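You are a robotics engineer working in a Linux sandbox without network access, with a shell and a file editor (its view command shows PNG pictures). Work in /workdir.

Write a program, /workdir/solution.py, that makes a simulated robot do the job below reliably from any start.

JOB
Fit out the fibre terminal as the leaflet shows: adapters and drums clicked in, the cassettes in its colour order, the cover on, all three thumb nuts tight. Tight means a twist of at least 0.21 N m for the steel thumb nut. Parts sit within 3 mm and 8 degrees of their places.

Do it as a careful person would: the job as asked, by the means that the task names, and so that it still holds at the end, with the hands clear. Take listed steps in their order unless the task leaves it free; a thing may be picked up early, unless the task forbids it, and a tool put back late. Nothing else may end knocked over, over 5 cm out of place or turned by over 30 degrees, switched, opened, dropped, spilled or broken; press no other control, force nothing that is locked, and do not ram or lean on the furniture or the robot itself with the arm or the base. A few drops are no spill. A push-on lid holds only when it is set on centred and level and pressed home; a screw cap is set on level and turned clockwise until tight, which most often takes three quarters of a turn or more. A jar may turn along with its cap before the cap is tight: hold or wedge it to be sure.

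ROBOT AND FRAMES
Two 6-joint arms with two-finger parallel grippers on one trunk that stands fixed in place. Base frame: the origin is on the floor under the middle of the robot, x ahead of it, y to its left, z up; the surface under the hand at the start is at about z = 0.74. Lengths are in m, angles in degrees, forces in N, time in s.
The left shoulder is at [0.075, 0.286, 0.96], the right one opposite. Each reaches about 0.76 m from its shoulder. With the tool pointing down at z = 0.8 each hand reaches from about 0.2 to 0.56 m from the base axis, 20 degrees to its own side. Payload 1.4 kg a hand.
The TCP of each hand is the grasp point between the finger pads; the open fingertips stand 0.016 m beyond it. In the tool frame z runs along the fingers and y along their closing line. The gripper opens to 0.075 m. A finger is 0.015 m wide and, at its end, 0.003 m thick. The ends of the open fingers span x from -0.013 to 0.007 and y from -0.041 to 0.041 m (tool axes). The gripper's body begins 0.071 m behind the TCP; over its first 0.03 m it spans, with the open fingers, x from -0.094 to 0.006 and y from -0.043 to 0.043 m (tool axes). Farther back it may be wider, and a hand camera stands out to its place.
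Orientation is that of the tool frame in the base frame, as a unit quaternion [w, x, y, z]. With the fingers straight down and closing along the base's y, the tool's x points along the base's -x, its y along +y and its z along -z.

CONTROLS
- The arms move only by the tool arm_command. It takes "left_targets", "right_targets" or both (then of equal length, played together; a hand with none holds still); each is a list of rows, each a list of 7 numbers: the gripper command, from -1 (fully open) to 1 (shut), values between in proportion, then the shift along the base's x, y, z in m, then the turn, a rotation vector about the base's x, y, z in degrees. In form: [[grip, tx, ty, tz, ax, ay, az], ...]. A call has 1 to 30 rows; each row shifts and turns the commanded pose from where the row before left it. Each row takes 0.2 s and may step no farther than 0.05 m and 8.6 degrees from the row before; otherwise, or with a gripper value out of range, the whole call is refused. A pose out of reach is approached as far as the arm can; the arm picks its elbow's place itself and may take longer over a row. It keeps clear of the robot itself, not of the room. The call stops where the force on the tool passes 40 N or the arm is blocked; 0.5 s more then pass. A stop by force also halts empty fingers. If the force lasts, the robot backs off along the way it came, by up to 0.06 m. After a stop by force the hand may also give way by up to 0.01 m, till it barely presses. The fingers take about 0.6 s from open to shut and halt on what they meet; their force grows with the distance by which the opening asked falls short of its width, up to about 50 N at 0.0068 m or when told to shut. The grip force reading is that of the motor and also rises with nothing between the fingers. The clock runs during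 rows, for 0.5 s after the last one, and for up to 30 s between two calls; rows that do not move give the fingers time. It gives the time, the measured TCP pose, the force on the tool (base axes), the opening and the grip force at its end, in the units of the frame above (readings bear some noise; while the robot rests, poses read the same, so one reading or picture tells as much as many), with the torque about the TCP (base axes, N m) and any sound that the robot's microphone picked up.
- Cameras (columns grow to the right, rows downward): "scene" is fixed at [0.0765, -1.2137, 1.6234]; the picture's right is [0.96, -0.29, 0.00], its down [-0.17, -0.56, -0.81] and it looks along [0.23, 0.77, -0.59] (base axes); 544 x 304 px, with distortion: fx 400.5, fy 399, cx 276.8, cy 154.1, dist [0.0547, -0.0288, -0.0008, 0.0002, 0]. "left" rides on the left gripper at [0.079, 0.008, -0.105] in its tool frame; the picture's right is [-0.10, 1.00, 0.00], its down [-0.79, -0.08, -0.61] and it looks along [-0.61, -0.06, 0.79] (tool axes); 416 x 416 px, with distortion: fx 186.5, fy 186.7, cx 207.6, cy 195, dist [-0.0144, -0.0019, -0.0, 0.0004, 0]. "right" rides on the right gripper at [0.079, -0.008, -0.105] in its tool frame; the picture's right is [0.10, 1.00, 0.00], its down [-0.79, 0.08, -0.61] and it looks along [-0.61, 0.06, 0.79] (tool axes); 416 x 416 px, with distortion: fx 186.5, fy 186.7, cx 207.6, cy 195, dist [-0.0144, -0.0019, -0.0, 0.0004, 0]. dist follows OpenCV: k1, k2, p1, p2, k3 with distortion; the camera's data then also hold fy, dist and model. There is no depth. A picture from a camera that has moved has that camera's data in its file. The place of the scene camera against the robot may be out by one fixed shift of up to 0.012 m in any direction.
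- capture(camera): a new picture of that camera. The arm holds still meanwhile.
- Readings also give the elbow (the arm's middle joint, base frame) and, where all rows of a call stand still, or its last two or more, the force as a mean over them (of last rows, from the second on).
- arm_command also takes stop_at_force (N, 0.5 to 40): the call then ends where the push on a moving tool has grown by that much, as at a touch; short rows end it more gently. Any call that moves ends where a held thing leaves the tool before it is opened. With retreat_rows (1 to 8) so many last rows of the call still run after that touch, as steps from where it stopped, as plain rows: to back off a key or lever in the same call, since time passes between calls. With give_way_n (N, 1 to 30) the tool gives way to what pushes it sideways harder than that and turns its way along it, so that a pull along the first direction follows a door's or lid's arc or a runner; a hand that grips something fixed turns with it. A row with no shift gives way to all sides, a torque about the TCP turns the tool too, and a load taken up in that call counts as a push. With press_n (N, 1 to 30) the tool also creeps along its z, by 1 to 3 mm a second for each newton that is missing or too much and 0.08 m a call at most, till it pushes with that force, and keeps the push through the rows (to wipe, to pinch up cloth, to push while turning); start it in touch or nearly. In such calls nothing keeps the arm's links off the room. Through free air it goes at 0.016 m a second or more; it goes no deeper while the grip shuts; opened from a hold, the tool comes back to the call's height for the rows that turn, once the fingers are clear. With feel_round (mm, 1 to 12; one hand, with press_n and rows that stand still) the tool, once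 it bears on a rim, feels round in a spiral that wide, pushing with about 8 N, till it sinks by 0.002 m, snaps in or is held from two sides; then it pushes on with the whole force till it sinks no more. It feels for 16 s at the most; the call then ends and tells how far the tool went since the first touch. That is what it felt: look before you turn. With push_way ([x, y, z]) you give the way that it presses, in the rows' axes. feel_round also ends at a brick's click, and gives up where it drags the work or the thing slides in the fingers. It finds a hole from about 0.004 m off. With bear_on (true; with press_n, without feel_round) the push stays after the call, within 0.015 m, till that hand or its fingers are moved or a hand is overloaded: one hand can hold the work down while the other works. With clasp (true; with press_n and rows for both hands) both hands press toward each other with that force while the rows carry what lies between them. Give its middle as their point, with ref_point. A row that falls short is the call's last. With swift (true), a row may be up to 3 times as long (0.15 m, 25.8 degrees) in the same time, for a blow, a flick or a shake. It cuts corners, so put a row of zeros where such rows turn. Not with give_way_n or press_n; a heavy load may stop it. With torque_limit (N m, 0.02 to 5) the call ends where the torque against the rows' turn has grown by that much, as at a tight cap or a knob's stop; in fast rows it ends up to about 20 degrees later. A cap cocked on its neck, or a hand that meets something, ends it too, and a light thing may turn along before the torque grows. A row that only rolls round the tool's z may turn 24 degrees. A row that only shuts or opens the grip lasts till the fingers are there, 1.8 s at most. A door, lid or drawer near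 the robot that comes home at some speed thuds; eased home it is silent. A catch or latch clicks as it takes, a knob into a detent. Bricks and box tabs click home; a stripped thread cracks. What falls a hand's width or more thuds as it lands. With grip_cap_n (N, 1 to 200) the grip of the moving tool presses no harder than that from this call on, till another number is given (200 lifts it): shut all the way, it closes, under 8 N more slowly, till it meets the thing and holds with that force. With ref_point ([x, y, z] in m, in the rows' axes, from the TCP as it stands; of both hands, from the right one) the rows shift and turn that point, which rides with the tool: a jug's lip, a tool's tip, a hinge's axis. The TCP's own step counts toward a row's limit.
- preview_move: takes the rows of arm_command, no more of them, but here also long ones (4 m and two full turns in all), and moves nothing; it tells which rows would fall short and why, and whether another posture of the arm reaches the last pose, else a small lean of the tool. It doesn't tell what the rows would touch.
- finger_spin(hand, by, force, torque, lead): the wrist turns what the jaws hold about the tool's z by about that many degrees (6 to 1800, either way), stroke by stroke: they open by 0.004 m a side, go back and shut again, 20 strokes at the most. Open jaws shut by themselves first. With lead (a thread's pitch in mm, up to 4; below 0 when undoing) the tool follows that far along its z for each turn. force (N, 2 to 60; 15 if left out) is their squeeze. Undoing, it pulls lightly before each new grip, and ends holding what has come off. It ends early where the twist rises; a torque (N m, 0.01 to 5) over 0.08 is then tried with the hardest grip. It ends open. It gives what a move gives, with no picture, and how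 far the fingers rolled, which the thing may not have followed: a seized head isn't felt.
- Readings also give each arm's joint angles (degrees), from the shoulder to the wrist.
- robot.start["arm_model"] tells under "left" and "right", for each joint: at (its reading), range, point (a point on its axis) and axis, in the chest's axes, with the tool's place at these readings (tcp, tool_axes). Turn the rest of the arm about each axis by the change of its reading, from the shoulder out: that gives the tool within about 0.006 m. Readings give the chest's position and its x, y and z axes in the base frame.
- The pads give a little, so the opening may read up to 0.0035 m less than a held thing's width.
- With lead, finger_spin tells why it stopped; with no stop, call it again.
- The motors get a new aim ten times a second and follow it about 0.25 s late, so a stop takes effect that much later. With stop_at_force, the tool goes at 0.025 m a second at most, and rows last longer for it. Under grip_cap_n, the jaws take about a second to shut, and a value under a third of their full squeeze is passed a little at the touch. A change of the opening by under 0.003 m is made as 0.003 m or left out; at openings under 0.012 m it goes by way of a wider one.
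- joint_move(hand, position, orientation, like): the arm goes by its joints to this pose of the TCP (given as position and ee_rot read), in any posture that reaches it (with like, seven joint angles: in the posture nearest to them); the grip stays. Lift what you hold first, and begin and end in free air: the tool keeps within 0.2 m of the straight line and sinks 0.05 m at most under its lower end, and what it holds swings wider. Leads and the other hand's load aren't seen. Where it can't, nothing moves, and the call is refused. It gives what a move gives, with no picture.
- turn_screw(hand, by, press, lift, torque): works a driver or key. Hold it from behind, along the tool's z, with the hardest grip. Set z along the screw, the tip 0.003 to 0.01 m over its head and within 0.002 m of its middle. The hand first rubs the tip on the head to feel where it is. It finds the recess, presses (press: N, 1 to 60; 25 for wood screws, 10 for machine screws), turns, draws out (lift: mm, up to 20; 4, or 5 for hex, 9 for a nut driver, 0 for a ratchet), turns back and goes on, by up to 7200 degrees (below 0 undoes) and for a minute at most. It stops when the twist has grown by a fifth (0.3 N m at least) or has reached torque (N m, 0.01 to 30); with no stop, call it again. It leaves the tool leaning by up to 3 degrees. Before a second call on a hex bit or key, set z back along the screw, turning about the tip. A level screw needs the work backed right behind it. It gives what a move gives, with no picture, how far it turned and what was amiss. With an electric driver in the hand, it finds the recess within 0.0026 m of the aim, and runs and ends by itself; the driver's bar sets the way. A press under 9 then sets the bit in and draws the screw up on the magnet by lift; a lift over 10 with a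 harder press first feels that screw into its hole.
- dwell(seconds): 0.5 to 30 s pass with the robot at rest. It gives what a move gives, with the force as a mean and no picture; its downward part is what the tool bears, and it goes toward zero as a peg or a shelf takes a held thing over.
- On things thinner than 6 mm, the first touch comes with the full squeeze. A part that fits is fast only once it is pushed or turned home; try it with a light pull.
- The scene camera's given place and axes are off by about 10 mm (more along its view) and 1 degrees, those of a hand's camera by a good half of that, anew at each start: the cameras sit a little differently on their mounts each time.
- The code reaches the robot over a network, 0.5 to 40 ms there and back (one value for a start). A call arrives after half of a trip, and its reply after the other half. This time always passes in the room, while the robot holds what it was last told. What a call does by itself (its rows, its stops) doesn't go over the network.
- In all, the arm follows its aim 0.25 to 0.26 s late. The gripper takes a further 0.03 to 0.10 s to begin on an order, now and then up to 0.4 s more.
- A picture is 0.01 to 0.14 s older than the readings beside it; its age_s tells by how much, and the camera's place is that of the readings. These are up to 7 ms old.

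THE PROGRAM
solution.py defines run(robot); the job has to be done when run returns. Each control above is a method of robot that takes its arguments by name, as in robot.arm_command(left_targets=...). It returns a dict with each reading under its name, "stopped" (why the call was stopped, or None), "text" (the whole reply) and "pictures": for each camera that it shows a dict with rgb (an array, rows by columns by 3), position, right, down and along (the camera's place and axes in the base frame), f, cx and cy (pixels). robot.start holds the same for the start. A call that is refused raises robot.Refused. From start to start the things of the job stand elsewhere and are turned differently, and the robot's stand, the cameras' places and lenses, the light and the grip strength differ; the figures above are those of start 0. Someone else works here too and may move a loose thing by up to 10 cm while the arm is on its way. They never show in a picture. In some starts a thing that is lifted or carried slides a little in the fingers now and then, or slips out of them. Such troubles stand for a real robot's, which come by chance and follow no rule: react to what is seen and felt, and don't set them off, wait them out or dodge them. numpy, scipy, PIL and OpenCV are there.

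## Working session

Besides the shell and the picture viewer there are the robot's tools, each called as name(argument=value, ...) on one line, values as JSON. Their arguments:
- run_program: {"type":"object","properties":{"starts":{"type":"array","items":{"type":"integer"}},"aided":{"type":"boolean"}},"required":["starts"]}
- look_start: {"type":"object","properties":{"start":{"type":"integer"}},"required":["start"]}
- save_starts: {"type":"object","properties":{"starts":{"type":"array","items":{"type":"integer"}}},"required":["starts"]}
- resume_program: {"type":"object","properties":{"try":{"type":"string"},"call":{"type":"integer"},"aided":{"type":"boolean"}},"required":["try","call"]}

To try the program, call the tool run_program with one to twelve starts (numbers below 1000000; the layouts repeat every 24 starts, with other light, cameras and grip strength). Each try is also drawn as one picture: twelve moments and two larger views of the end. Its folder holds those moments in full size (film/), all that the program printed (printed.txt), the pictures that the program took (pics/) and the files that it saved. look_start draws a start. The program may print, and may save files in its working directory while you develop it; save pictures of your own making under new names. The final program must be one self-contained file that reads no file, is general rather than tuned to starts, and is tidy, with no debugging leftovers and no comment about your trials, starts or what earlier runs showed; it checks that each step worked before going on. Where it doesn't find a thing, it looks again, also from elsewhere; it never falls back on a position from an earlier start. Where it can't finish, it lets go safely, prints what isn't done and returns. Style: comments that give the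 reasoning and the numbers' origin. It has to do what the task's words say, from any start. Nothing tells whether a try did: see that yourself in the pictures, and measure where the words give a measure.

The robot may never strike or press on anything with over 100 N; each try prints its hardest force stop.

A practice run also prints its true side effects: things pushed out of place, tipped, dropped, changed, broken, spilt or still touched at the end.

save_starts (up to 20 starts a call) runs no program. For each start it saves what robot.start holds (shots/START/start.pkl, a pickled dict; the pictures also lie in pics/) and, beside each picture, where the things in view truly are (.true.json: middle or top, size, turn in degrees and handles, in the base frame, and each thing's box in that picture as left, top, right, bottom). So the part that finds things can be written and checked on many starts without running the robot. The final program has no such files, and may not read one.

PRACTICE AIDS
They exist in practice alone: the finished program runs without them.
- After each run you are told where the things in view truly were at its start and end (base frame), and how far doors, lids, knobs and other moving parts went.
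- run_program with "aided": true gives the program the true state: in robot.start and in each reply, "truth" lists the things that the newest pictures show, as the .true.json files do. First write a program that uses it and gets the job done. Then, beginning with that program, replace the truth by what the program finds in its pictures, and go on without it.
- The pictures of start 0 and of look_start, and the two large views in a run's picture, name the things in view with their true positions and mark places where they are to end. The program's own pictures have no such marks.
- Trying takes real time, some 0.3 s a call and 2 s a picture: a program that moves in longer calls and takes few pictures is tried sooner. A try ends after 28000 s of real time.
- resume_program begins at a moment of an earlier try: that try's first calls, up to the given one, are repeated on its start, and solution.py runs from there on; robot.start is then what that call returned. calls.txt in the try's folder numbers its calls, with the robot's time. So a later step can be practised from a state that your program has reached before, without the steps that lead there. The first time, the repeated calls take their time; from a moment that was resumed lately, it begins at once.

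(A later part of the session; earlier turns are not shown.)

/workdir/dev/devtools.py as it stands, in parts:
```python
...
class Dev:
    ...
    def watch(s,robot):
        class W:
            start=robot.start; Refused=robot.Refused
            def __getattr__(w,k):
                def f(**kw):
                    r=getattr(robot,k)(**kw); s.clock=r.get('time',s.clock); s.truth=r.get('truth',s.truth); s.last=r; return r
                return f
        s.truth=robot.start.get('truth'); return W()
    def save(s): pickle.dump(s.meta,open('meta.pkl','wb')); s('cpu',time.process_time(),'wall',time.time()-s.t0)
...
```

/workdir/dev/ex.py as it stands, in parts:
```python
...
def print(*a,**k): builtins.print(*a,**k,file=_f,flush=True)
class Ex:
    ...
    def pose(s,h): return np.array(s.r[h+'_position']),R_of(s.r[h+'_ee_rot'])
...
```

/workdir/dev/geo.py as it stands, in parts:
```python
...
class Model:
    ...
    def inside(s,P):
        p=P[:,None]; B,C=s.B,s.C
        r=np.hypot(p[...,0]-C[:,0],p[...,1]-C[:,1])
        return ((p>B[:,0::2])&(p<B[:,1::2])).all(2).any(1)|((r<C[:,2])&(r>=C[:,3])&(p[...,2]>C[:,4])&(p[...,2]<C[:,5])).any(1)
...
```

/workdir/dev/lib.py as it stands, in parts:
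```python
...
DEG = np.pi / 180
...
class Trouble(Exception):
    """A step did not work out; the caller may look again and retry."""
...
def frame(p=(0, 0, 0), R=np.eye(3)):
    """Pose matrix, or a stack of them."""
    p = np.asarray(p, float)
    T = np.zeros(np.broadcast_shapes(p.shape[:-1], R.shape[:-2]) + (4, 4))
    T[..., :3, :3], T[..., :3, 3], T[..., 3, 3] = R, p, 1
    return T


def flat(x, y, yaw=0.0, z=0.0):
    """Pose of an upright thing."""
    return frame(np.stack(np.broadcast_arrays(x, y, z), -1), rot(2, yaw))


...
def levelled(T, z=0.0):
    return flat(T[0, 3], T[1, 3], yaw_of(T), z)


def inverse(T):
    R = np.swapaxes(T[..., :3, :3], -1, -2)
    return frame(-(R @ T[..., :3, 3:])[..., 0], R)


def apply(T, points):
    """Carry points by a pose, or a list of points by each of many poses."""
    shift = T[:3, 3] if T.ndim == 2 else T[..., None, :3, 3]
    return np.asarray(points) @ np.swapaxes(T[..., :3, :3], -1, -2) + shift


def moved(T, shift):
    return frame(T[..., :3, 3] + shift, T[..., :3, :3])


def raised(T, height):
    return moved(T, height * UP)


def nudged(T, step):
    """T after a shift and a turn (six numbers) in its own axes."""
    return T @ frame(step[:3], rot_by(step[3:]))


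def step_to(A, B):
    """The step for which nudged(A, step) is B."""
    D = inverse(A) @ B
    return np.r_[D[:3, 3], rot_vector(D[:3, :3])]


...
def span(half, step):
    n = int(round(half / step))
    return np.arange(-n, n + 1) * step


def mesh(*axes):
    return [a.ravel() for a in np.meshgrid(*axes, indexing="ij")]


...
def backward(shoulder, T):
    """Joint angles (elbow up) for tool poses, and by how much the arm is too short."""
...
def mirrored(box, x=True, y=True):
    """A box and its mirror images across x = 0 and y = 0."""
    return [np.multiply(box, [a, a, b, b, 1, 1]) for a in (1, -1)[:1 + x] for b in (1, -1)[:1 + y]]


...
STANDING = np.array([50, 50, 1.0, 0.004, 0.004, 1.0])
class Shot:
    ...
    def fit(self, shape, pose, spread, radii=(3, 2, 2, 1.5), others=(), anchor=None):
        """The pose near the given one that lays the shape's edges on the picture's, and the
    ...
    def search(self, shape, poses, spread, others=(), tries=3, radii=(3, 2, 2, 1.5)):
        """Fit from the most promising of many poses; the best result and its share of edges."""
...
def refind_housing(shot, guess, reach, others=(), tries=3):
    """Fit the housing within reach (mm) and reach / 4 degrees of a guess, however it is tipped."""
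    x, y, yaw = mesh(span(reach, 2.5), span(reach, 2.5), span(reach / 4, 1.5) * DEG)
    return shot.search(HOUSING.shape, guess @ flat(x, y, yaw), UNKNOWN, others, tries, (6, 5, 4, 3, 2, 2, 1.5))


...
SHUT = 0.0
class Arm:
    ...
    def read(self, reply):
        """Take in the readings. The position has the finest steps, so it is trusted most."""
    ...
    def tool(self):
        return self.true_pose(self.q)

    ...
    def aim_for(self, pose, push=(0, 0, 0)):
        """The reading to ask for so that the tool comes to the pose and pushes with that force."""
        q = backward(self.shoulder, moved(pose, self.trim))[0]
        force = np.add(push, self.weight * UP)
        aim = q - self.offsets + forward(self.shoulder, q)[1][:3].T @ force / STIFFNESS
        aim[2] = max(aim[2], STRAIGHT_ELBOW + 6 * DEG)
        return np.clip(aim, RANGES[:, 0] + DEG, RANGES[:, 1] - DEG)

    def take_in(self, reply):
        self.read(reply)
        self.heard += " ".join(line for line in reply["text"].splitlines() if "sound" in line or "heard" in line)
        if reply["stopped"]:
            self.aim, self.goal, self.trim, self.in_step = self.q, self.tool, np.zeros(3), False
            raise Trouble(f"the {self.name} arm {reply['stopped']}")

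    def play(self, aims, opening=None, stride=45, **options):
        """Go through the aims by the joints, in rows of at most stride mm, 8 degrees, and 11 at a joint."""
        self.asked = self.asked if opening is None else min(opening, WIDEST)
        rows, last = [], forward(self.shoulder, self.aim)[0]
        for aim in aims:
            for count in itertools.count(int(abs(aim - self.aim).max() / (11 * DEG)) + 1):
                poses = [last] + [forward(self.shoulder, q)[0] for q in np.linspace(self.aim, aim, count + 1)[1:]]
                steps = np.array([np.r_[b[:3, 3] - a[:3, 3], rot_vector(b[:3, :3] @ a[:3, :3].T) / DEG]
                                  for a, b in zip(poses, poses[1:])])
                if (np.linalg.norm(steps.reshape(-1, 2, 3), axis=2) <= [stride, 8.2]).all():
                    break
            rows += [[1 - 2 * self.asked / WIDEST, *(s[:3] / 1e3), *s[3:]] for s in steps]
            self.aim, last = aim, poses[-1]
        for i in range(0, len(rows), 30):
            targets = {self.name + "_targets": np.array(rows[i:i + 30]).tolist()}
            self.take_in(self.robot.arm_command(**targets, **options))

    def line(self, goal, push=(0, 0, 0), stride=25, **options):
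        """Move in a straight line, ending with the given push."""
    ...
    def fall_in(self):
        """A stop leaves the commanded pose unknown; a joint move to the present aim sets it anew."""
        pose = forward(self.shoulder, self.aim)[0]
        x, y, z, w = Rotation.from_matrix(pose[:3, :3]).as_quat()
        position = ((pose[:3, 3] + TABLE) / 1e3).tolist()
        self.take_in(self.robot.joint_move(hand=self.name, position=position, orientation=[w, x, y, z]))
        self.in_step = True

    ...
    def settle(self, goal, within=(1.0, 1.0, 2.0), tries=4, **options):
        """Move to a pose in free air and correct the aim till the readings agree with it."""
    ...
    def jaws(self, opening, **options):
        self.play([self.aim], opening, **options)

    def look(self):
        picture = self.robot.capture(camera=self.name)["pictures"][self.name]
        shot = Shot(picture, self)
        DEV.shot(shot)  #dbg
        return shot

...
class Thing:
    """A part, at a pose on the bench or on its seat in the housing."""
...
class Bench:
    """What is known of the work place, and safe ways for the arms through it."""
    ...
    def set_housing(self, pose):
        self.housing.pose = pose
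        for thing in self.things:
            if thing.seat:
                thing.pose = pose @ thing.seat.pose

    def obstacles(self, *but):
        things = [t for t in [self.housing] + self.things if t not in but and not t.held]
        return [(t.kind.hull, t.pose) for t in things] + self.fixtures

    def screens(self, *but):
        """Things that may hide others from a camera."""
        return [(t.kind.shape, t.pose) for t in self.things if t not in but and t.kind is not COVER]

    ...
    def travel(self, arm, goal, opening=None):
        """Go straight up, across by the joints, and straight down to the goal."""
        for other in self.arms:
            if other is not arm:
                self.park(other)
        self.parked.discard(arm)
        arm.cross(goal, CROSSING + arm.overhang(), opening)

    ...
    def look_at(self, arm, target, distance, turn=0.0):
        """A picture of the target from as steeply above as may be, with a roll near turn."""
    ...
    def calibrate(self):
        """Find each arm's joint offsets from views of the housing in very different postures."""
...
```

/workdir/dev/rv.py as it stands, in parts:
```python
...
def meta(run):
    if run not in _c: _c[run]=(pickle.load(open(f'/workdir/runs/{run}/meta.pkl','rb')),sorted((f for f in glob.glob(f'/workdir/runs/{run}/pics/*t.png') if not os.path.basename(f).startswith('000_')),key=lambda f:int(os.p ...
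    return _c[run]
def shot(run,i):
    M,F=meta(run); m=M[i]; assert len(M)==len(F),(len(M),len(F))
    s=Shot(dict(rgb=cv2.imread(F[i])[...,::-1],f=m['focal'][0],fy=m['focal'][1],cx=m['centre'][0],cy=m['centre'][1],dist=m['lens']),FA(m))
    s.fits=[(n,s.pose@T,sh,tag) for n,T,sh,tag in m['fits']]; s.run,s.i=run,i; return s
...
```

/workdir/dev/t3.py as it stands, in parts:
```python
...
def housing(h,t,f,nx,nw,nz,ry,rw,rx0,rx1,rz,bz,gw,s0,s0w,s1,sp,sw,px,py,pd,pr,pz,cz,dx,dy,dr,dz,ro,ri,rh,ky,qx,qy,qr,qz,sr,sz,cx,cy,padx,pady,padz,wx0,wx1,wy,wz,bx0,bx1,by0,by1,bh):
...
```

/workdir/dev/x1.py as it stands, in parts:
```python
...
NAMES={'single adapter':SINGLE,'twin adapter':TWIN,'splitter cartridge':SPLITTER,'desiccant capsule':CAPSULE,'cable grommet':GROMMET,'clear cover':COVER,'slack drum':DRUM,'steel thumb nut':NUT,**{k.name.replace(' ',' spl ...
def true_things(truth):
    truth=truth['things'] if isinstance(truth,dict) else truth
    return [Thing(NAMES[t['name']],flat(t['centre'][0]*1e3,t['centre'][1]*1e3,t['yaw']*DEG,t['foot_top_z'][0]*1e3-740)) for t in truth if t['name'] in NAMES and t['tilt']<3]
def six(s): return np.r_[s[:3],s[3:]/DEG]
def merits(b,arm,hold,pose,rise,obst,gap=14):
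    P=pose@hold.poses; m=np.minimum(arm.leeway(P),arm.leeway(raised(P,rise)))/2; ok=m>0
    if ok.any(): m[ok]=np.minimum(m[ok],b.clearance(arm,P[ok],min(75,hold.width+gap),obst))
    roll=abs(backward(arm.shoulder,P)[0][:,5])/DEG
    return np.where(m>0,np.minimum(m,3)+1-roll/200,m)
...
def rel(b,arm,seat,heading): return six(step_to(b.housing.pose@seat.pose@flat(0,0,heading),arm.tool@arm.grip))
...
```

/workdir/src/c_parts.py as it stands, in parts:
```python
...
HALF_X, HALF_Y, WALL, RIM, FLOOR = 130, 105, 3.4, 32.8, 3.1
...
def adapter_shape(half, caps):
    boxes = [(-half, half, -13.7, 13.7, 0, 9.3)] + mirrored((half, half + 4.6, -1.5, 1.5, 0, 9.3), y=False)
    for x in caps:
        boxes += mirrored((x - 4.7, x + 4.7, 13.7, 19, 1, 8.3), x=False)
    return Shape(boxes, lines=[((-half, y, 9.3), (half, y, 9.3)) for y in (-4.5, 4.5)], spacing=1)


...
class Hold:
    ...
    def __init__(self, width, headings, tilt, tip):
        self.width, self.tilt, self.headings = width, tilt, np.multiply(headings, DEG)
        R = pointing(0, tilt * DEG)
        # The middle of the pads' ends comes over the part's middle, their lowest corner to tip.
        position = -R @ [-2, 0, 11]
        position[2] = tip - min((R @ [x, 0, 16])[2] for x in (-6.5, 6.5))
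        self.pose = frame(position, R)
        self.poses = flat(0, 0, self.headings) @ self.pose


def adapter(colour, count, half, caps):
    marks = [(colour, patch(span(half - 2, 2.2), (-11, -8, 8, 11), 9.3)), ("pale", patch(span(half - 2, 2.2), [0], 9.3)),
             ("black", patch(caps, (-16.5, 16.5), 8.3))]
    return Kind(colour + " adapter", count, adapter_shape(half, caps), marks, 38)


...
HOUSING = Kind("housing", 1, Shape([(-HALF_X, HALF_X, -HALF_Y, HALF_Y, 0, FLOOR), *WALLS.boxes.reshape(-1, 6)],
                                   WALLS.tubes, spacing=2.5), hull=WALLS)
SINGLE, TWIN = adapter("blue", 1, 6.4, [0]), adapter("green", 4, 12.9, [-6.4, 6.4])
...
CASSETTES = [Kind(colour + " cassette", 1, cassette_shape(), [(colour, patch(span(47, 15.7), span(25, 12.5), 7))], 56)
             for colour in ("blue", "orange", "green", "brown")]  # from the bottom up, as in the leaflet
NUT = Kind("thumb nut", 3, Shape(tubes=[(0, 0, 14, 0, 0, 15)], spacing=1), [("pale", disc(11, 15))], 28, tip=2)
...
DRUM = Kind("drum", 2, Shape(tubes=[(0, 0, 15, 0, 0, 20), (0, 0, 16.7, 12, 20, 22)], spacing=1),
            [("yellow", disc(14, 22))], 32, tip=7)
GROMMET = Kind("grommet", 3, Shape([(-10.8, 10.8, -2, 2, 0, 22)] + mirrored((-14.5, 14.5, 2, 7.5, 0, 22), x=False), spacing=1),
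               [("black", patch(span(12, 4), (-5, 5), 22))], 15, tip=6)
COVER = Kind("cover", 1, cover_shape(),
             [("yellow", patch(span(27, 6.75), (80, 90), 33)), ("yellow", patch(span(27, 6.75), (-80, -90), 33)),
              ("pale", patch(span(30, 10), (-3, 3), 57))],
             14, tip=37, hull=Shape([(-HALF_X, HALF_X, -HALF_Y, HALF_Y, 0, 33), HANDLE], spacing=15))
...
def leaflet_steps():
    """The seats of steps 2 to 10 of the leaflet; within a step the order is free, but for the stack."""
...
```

View /workdir/v/a.png

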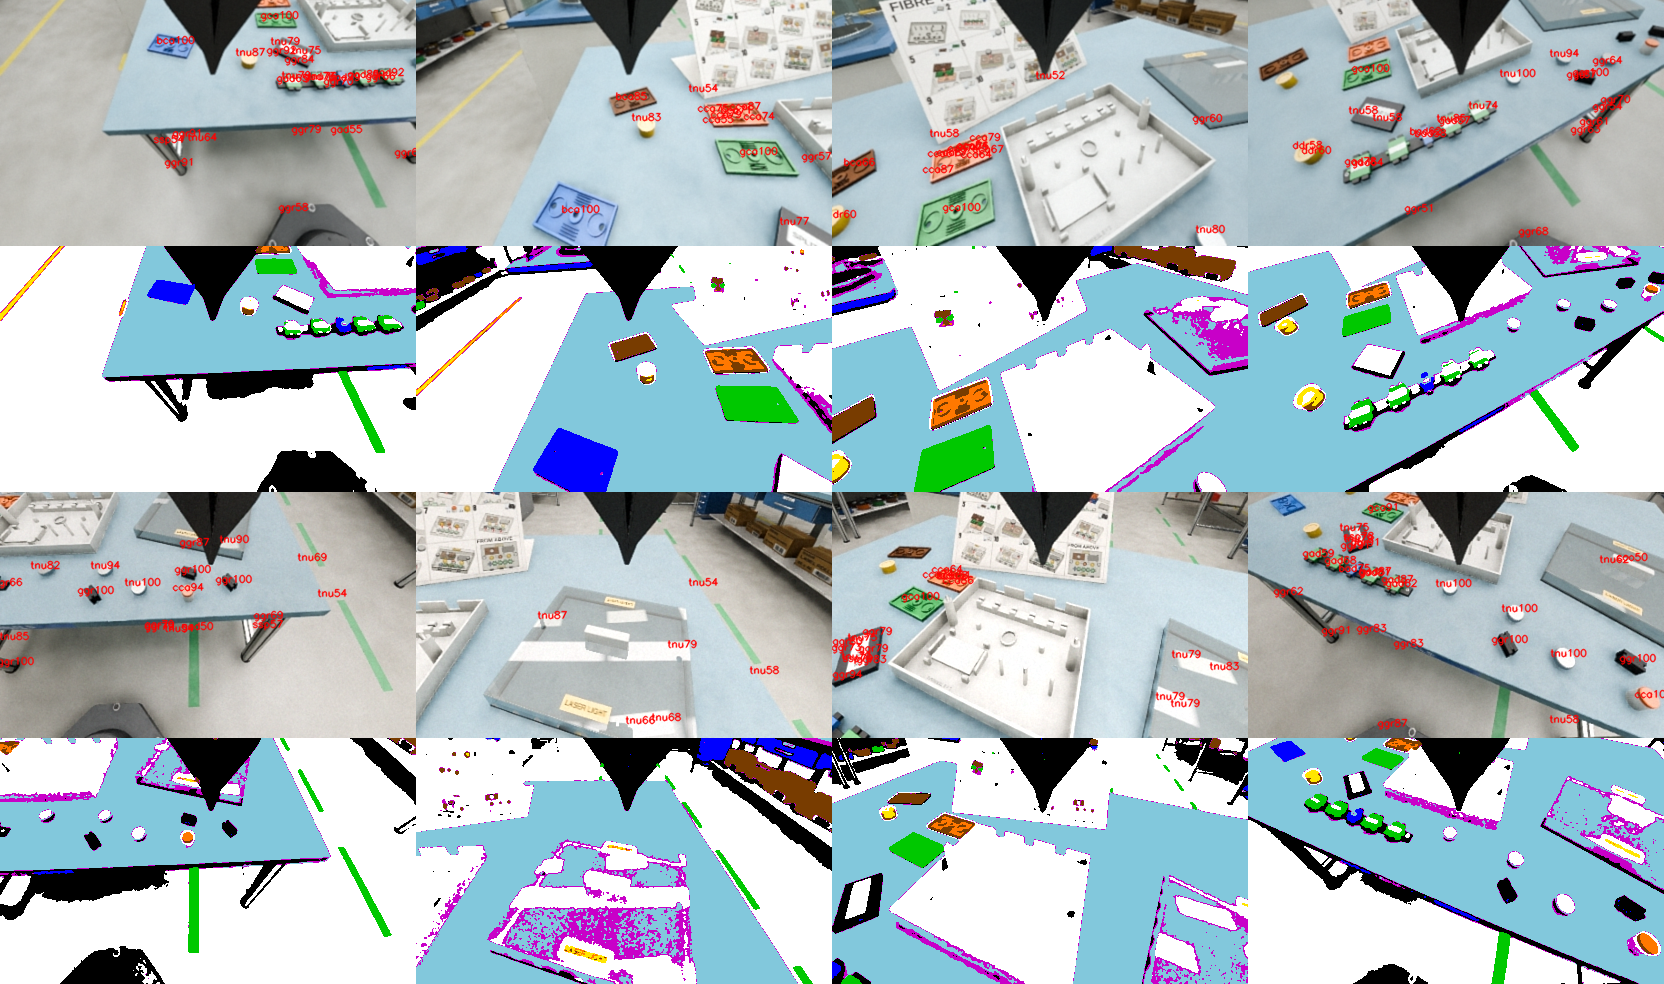

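```bash
cd /workdir/dev; export OMP_NUM_THREADS=1 OPENBLAS_NUM_THREADS=1; cat > t20.py <<'E'
from rv import *; from ba2 import ba
from x1 import six
def views(runs,name,tags,minshare=.75,every=1):
    V=[]
    for run in runs:
        M,F=meta(run)
        for i,m in enumerate(M):
            for n,T,sh,tag in m['fits']:
                if n==name and tag in tags and sh>minshare: s=shot(run,i); P=s.pose@T; V.append([s,P,[5,5,5,.02,.02,.05],P,()])
    return V[::every]
def ad(half,L=13.7,h=9.3,fl=4.6,ft=1.5,cw=4.7,cx=6.4,c0=1,c1=8.3,cl=19,lab=4.5):
    boxes=[(-half,half,-L,L,0,h)]+mirrored((half,half+fl,-ft,ft,0,h),y=False)
    for x in ([0] if half<10 else [-cx,cx]): boxes+=mirrored((x-cw,x+cw,L,cl,c0,c1),x=False)
    return boxes,[],[((-half,y,h),(half,y,h)) for y in (-lab,lab)]
if __name__=='__main__':
  R=['010_start8','010_start20']
  for name,half in (('green adapter',12.9),('blue adapter',6.4)):
    for tags in (('pick',),('lift','high','low'),('peck',)):
        V=views(R,name,tags,every=2 if tags==('peck',) else 1); print(name,tags)
        ba(ad,dict(half=half,L=13.7,h=9.3,fl=4.6,ft=1.5,cw=4.7,cx=6.4,c0=1,c1=8.3,cl=19,lab=4.5),V,fixed=('L',),psig=1)
E
python t20.py
```

```text
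green adapter ('pick',)
half=12.92(0.13) h=8.67(0.37) fl=4.67(0.22) ft=1.57(0.09) cw=4.41(0.11) cx=6.34(0.12) c0=0.89(0.48) c1=7.71(0.39) cl=18.76(0.11) lab=4.27(0.07)
inl [1. 1. 1. 1. 1.] 4
green adapter ('lift', 'high', 'low')
half=12.95(0.11) h=8.95(0.17) fl=5.03(0.17) ft=1.46(0.05) cw=4.50(0.39) cx=6.41(0.38) c0=0.86(0.25) c1=7.76(0.20) cl=18.77(0.21) lab=4.26(0.04)
inl [0.9 0.9 0.9 0.9 0.9] 12
green adapter ('peck',)
half=13.46(0.13) h=7.81(0.19) fl=4.95(0.21) ft=1.42(0.06) cw=4.33(0.40) cx=6.30(0.39) c0=0.06(0.35) c1=7.38(0.27) cl=18.84(0.25) lab=4.21(0.05)
inl [0.8 0.8 0.9 0.9 0.9] 8
blue adapter ('pick',)
half=6.44(0.12) h=9.09(0.43) fl=4.64(0.28) ft=1.52(0.12) cw=4.39(0.18) cx=6.40(1.00) c0=0.97(0.57) c1=8.17(0.48) cl=19.07(0.18) lab=4.27(0.13)
inl [1. 1. 1. 1. 1.] 2
blue adapter ('lift', 'high', 'low')
half=6.30(0.10) h=8.53(0.20) fl=4.70(0.19) ft=1.44(0.06) cw=4.39(0.40) cx=6.40(1.00) c0=0.85(0.51) c1=7.59(0.45) cl=19.00(1.00) lab=4.19(0.07)
inl [0.9 1.  1.  1.  1. ] 6
blue adapter ('peck',)
half=6.25(0.09) h=8.77(0.18) fl=4.77(0.19) ft=1.53(0.05) cw=4.25(0.29) cx=6.40(1.00) c0=0.77(0.37) c1=7.82(0.32) cl=19.00(1.00) lab=4.16(0.06)
inl [0.9 0.9 0.9 1.  1. ] 8
```

```bash
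cd /workdir && python - <<'E'
s=open('/workdir/src/c_parts.py').read()
s=s.replace("13.7, 13.7, 0, 9.3)] + mirrored((half, half + 4.6, -1.5, 1.5, 0, 9.3)","13.7, 13.7, 0, 9)] + mirrored((half, half + 4.7, -1.5, 1.5, 0, 9)")
s=s.replace("mirrored((x - 4.7, x + 4.7, 13.7, 19, 1, 8.3)","mirrored((x - 4.4, x + 4.4, 13.7, 18.9, 1, 8)").replace("((-half, y, 9.3), (half, y, 9.3)) for y in (-4.5, 4.5)","((-half, y, 9), (half, y, 9)) for y in (-4.25, 4.25)")
s=s.replace("11), 9.3))","11), 9))").replace("[0], 9.3))","[0], 9))").replace("16.5), 8.3))","16.5), 8))")
s=s.replace("""        position = -R @ [-2, 0, 11]
""","""        position = -R @ [0, 0, 11]
""")
open('/workdir/src/c_parts.py','w').write(s)
s=open('/workdir/src/e_arm.py').read()
s=s.replace('''if "sound" in line or "heard" in line)''','''if line.startswith("heard"))''')
open('/workdir/src/e_arm.py','w').write(s)
E
./build
cat > dev/x2.py <<'E'
from lib import *
import pickle,traceback
from x1 import NAMES,six,merits,rel
def tl(t): return t['things'] if isinstance(t,dict) else t
def choose(b,thing,seat):
    best=(0,)
    for arm in b.arms:
        for hold in thing.kind.holds:
            if thing.kind is NUT and hold.tilt: continue
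            a=merits(b,arm,hold,thing.pose,20,b.obstacles(thing))
            if a.max()<=0: continue
            c=merits(b,arm,hold,b.housing.pose@seat.pose,seat.entry-seat.pose[2,3]+5,b.obstacles(thing),8)
            m=min(a.max(),c.max())*(1-abs(hold.tilt-10)/100)
            if m>best[0]: best=(m,arm,hold,hold.headings[a.argmax()],hold.headings[c.argmax()])
    return best
GRIP=np.array([3,.3,.3,.3*DEG,2*DEG,.5*DEG])
def see_grip(arm,shot,tag):
    k=arm.thing.kind; exp=shot.tool@arm.grip
    P,share=shot.search(k.shape,exp@flat(span(4,.7),0),GRIP,tries=2)
    DEV.fit(shot,k.name,P,share,tag); return P,share
def pick(b,arm,thing,hold,heading):
    k=thing.kind; op=min(75,hold.width+18)
    b.travel(arm,raised(thing.pose@flat(0,0,heading)@hold.pose,45+k.height-k.tip),op); shot=arm.look()
    x,y,w=mesh(span(16,1.3),span(16,1.3),[0] if k.round else span(3,1.5)*DEG)
    P,share=shot.search(k.shape,thing.pose@flat(x,y,w),STANDING,b.screens(thing)); DEV.fit(shot,k.name,P,share,'pick')
    DEV('seen',k.name,six(step_to(thing.pose,P)),share)
    if share>.4: thing.pose=levelled(P,thing.pose[2,3]) if not k.round else moved(thing.pose,(P[:3,3]-thing.pose[:3,3])*[1,1,0])
    part=thing.pose@flat(0,0,heading); G=part@hold.pose
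    arm.settle(raised(G,k.height-k.tip+4),(1.5,1.5,2.5),3); shot=arm.look()
    P,share=shot.fit(k.shape,part,STANDING,others=b.screens(thing)); DEV.fit(shot,k.name,P,share,'near'); DEV('near',six(step_to(part,P)),share)
    low=2 if thing.pose[2,3]>4 else 0; touch=k.tip==0 and not low
    arm.line(raised(G,-low),push=(0,0,-2.5 if touch else 0)); DEV('down',six(step_to(part,arm.tool@inverse(hold.pose))))
    arm.jaws(SHUT); DEV('shut',arm.opening,six(step_to(part,arm.tool@inverse(hold.pose))))
    arm.thing=thing; thing.held=True; arm.grip=inverse(arm.tool)@part; g0=inverse(hold.pose); e=step_to(g0,arm.grip); arm.grip=nudged(g0,e*[1,0,not touch,0,1,0])
    arm.weight=2.*(k is COVER)
    arm.line(raised(G,40)); shot=arm.look(); P,share=see_grip(arm,shot,'lift')
    DEV('grip',arm.opening,six(step_to(shot.tool@arm.grip,P)),share,arm.force,six(step_to(arm.goal,arm.tool)))
    if abs(arm.opening-hold.width)>6: raise Trouble('width')
    if share>.4: arm.grip=inverse(shot.tool)@P
def both(b,arm,seat,heading,tag,reach=5,rest=None):
    shot=arm.look(); P,s1=see_grip(arm,shot,tag)
    H,s2=refind_housing(shot,b.housing.pose,reach,b.screens(arm.thing)+[(arm.thing.kind.shape,P)],tries=2); DEV.fit(shot,'housing',H,s2,tag)
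    S=H@seat.pose@flat(0,0,heading)
    DEV(tag,'pic',six(step_to(S,P)),s1,s2,'slip',six(step_to(shot.tool@arm.grip,P)),'H',six(step_to(b.housing.pose,H)))
    if rest is not None and s2>.55:
        eye=apply(inverse(S),shot.pose[:3,3]); p=apply(inverse(S),P[:3,3])
        if abs(p[2]-rest)<3.5: P=frame(apply(S,eye+(p-eye)*(rest-eye[2])/(p[2]-eye[2])),P[:3,:3]); DEV('rested',six(step_to(S,P)))
    if s1>.4: arm.grip=inverse(shot.tool)@P
    if s2>.55: b.set_housing(H)
def extra(): return [l for l in DEV.last['text'].splitlines() if not l.startswith(('left','right','chest','time','stops so'))]
def relax(arm):
    try: arm.take_in(arm.robot.arm_command(**{arm.name+'_targets':[[1,0,0,-.006,0,0,0]]},stop_at_force=.5)); DEV('no stop'); arm.aim=arm.q; arm.goal=arm.tool; arm.fall_in()
    except Trouble: pass
def enter(b,arm,seat,h,tgt,up,method,rng):
    R=lambda: rel(b,arm,seat,h); Rs=(b.housing.pose@seat.pose@flat(0,0,h))[:3,:3]; inside=lambda: R()[2]<up-(3.5 if seat.kind is not NUT else 2.5); t0=DEV.clock; path=[R()[:3]]
    at=lambda off,z,f=(0,0,0): arm.aim_for(moved(raised(tgt(),z),Rs@np.r_[off,0]),Rs@np.array(f,float))
    if method=='feel':
        try: arm.play([arm.aim],press_n=8,feel_round=3,push_way=[0,0,-1])
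        except Trouble as e: DEV('stopped',e)
        DEV(extra(),arm.force); path.append(R()[:3]); ok=R()[2]<up-5; relax(arm); path.append(R()[:3])
    else:
        off=-.7*R()[:2]+enter.off
        for i in range(9 if method!='wig' else 4):
            if method=='peck': arm.play([at(off,up+4),at(off,up+4),at(off,up-2,(0,0,-3))]); off=off-.7*np.clip(R()[:2],-2,2)
            if method=='wig': a=np.arange(13)*np.pi/3*(-1)**i; f=(1.5+.6*i)*np.r_[np.ones(12),0]; arm.play([at((0,0),up-2,(g*np.cos(t),g*np.sin(t),-3)) for t,g in zip(a,f)])
            if method=='slide':
                d=-R()[:2]; d/=np.linalg.norm(d); g=1.2+.25*i; n=np.array([-d[1],d[0]]); arm.play([at((0,0),up-2,(*(g*d+s*n),-3)) for s in (1.2,-1.2,1.2,-1.2,0)])
            path.append(R()[:3])
            if inside(): break
        ok=inside(); arm.goal=raised(tgt(),up-2)
    DEV('ENTER',seat.kind.name,method,ok,DEV.clock-t0,*path,arm.heard); arm.heard=''; return ok
def insert(b,arm,seat,hold,h,rng):
    up=seat.entry-seat.pose[2,3]; k=seat.kind
    tgt=lambda: b.housing.pose@seat.pose@flat(0,0,h)@inverse(arm.grip)
    b.travel(arm,raised(tgt(),up+22)); both(b,arm,seat,h,'high',12)
    arm.settle(raised(tgt(),up+6),(1,1,2),2); both(b,arm,seat,h,'low',5)
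    methods=['peck','wig','slide']; rng.shuffle(methods); methods=methods[:2]+['feel']+['peck']*2; ok=False
    for i,method in enumerate(methods):
        if i>=3 and ok: break
        a=rng.uniform(0,7); enter.off=np.array([np.cos(a),np.sin(a)])*1.6*(i<3); Rs=(b.housing.pose@seat.pose@flat(0,0,h))[:3,:3]; off=Rs@np.r_[enter.off,0]
        if ok: arm.line(raised(tgt(),up+3),push=(0,0,2)); DEV('out',rel(b,arm,seat,h),arm.force)
        arm.settle(moved(raised(tgt(),up+5),off),(1,1,2),2); arm.line(moved(raised(tgt(),up-2),off),push=(0,0,-3)); r=rel(b,arm,seat,h); ok=r[2]<up-3.5
        DEV('LAND',k.name,ok,r,arm.heard); arm.heard=''
        if not ok: both(b,arm,seat,h,'land',2.5,up-.3); ok=enter(b,arm,seat,h,tgt,up,method,rng)
        if k is NUT and ok: break
    if k is NUT: return screw(b,arm,seat,hold,h,tgt,up)
    both(b,arm,seat,h,'in',2.5)
    for f in (3,8,14,19,24,28):
        if f>(28 if k in (SINGLE,TWIN,DRUM,GROMMET) else 14) or not ok: break
        arm.line(tgt(),push=(0,0,-f)); DEV('push',f,rel(b,arm,seat,h),arm.force,extra())
        if 'snap' in arm.heard and f>3: break
    if ok: both(b,arm,seat,h,'pushed',10); arm.line(tgt(),push=(0,0,-2)); both(b,arm,seat,h,'eased',10)
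    finish(b,arm,seat,hold,h,ok)
def finish(b,arm,seat,hold,h,ok):
    thing=arm.thing
    if not ok and thing.kind is not COVER: b.travel(arm,raised(arm.home,1)); 
    arm.weight=0; arm.jaws(min(75,hold.width+9)); thing.held=False; arm.thing=None; arm.line(raised(arm.goal,45))
    if not ok: return DEV('RESULT',thing.kind.name,'not entered')
    shot=arm.look(); H,s2=refind_housing(shot,b.housing.pose,7.5,b.screens(thing),tries=2); DEV.fit(shot,'housing',H,s2,'after')
    S=H@seat.pose@flat(0,0,h); P,s1=shot.search(thing.kind.shape,S@flat(0,0,0,span(6,1)+3),[.3,.3,5,.03,.03,.01],[(HOUSING.shape,H)]); DEV.fit(shot,thing.kind.name,P,s1,'after')
    DEV('RESULT',thing.kind.name,six(step_to(S,P)),s1,s2); thing.seat=seat; b.set_housing(levelled(H) if s2>.55 else b.housing.pose)
def screw(b,arm,seat,hold,h,tgt,up):
    T0=raised(tgt(),rel(b,arm,seat,h)[2]-1); axis=frame((T0@arm.grip)[:3,3]); turned=lambda a: axis@flat(0,0,-a)@inverse(axis)@T0
    q6=backward(arm.shoulder,T0)[0][5]; a=0; lo,hi=-100*DEG-q6,100*DEG-q6; total=0; done=False
    for stroke in range(7):
        while a<hi-5*DEG and not done:
            n=min(a+50*DEG,hi); q0=arm.q[5]; arm.play([arm.aim_for(turned(t),(0,0,-4)) for t in np.linspace(a,n,8)[1:]],torque_limit=.4) if 0 else None
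            try: arm.play([arm.aim_for(turned(t),(0,0,-4)) for t in np.linspace(a,n,8)[1:]],torque_limit=.3)
            except Trouble as e: DEV('stop',e); done=True
            a=n; total+=(arm.q[5]-q0)/DEG; DEV('turn',total,(arm.aim-arm.q)/DEG,rel(b,arm,seat,h)[:3],DEV.last[arm.name+'_moment'],arm.opening,extra())
        if done: break
        both(b,arm,seat,h,'turned',5) if stroke%2==0 else None
        arm.play([arm.aim_for(turned(a))]); arm.jaws(38); arm.play([arm.aim_for(turned(t)) for t in np.linspace(a,lo,20)[1:]]+[arm.aim_for(turned(lo))]); arm.jaws(SHUT); a=lo
    arm.goal=arm.tool; arm.look(); finish(b,arm,seat,hold,h,True)
def run(robot):
    robot=DEV.watch(robot); b=Bench(robot); rng=np.random.default_rng(int(abs(robot.start['left_contact_force'][0]*1e3+robot.start['right_contact_force'][1]*77)))
    try:
        tr={}
        def note():
            for t in tl(DEV.truth): tr[t['name'],tuple(np.round(t['centre'],2))]=t
        note(); b.calibrate(); n0=len(DEV.meta)
        for arm in b.arms[::-1]:
            for x,y in ((500,130),(340,130),(340,400),(500,400),(660,400),(660,130)): b.look_at(arm,[x,y*arm.side,0],330); note()
        pickle.dump((b.housing.pose,list(tr.values()),n0),open('survey.pkl','wb')); H=[t for t in tr.values() if 'housing' in t['name']][0]; off=b.housing.pose[:2,3]-np.array(H['centre'][:2])*1e3; DEV('things',len(tr),off)
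        b.things=[Thing(NAMES[t['name']],flat(*(np.array(t['centre'][:2])*1e3+off),t['yaw']*DEG,t['foot_top_z'][0]*1e3-740)) for t in tr.values() if t['name'] in NAMES and t['tilt']<3]
        st=leaflet_steps(); A=[st[0][0],st[1][0],st[2][0],st[3][0],st[0][2]]; B=[st[7][1],st[7][2],st[7][0],st[8][1],st[9][0],st[10][0],st[10][1]]
        import os; n=int(os.getcwd().split('start')[-1].split('/')[0]) if 'start' in os.getcwd() else rng.integers(2); done=set()
        for seat in (A+B if n in GROUP_A else B+A):
            if DEV.clock>330: break
            if seat.kind in done and seat.kind in (DRUM,NUT): continue
            cands=[(choose(b,t,seat),t) for t in b.things if t.kind is seat.kind and not t.seat]
            if not cands or max(c[0][0] for c in cands)<=0: DEV('skip',seat.kind.name); continue
            if seat.kind is CASSETTES[1] and not any(t.seat for t in b.things if t.kind is CASSETTES[0]): seat.pose[2,3]=FLOOR
            (m,arm,hold,h0,h1),thing=max(cands,key=lambda c:c[0][0]); DEV('====',seat.kind.name,arm.name,hold.tilt,m,h0/DEG,h1/DEG); done.add(seat.kind)
            try: pick(b,arm,thing,hold,h0); arm.home=thing.pose@flat(0,0,h0)@inverse(arm.grip); insert(b,arm,seat,hold,h1,rng)
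            except Trouble as e:
                DEV('TROUBLE',e); arm.jaws(min(75,hold.width+10)); arm.thing=None; arm.weight=0; b.things.remove(thing)
    except Exception: DEV(traceback.format_exc()); print('crash')
    DEV.save()
GROUP_A=[104,115,110,99,96,101]
E
cat > solution.py <<'E'
import sys; sys.path.insert(0,'/workdir/dev')
from x2 import run
E
cd dev; python -c "
import x2
from x2 import *
st=leaflet_steps(); print([[s.kind.name for s in t] for t in st])"
```

```text
[['blue adapter', 'green adapter', 'green adapter', 'green adapter', 'green adapter'], ['splitter'], ['blue cassette'], ['orange cassette'], ['green cassette'], ['brown cassette'], ['thumb nut'], ['capsule', 'drum', 'drum'], ['grommet', 'grommet', 'grommet'], ['cover'], ['thumb nut', 'thumb nut']]
```

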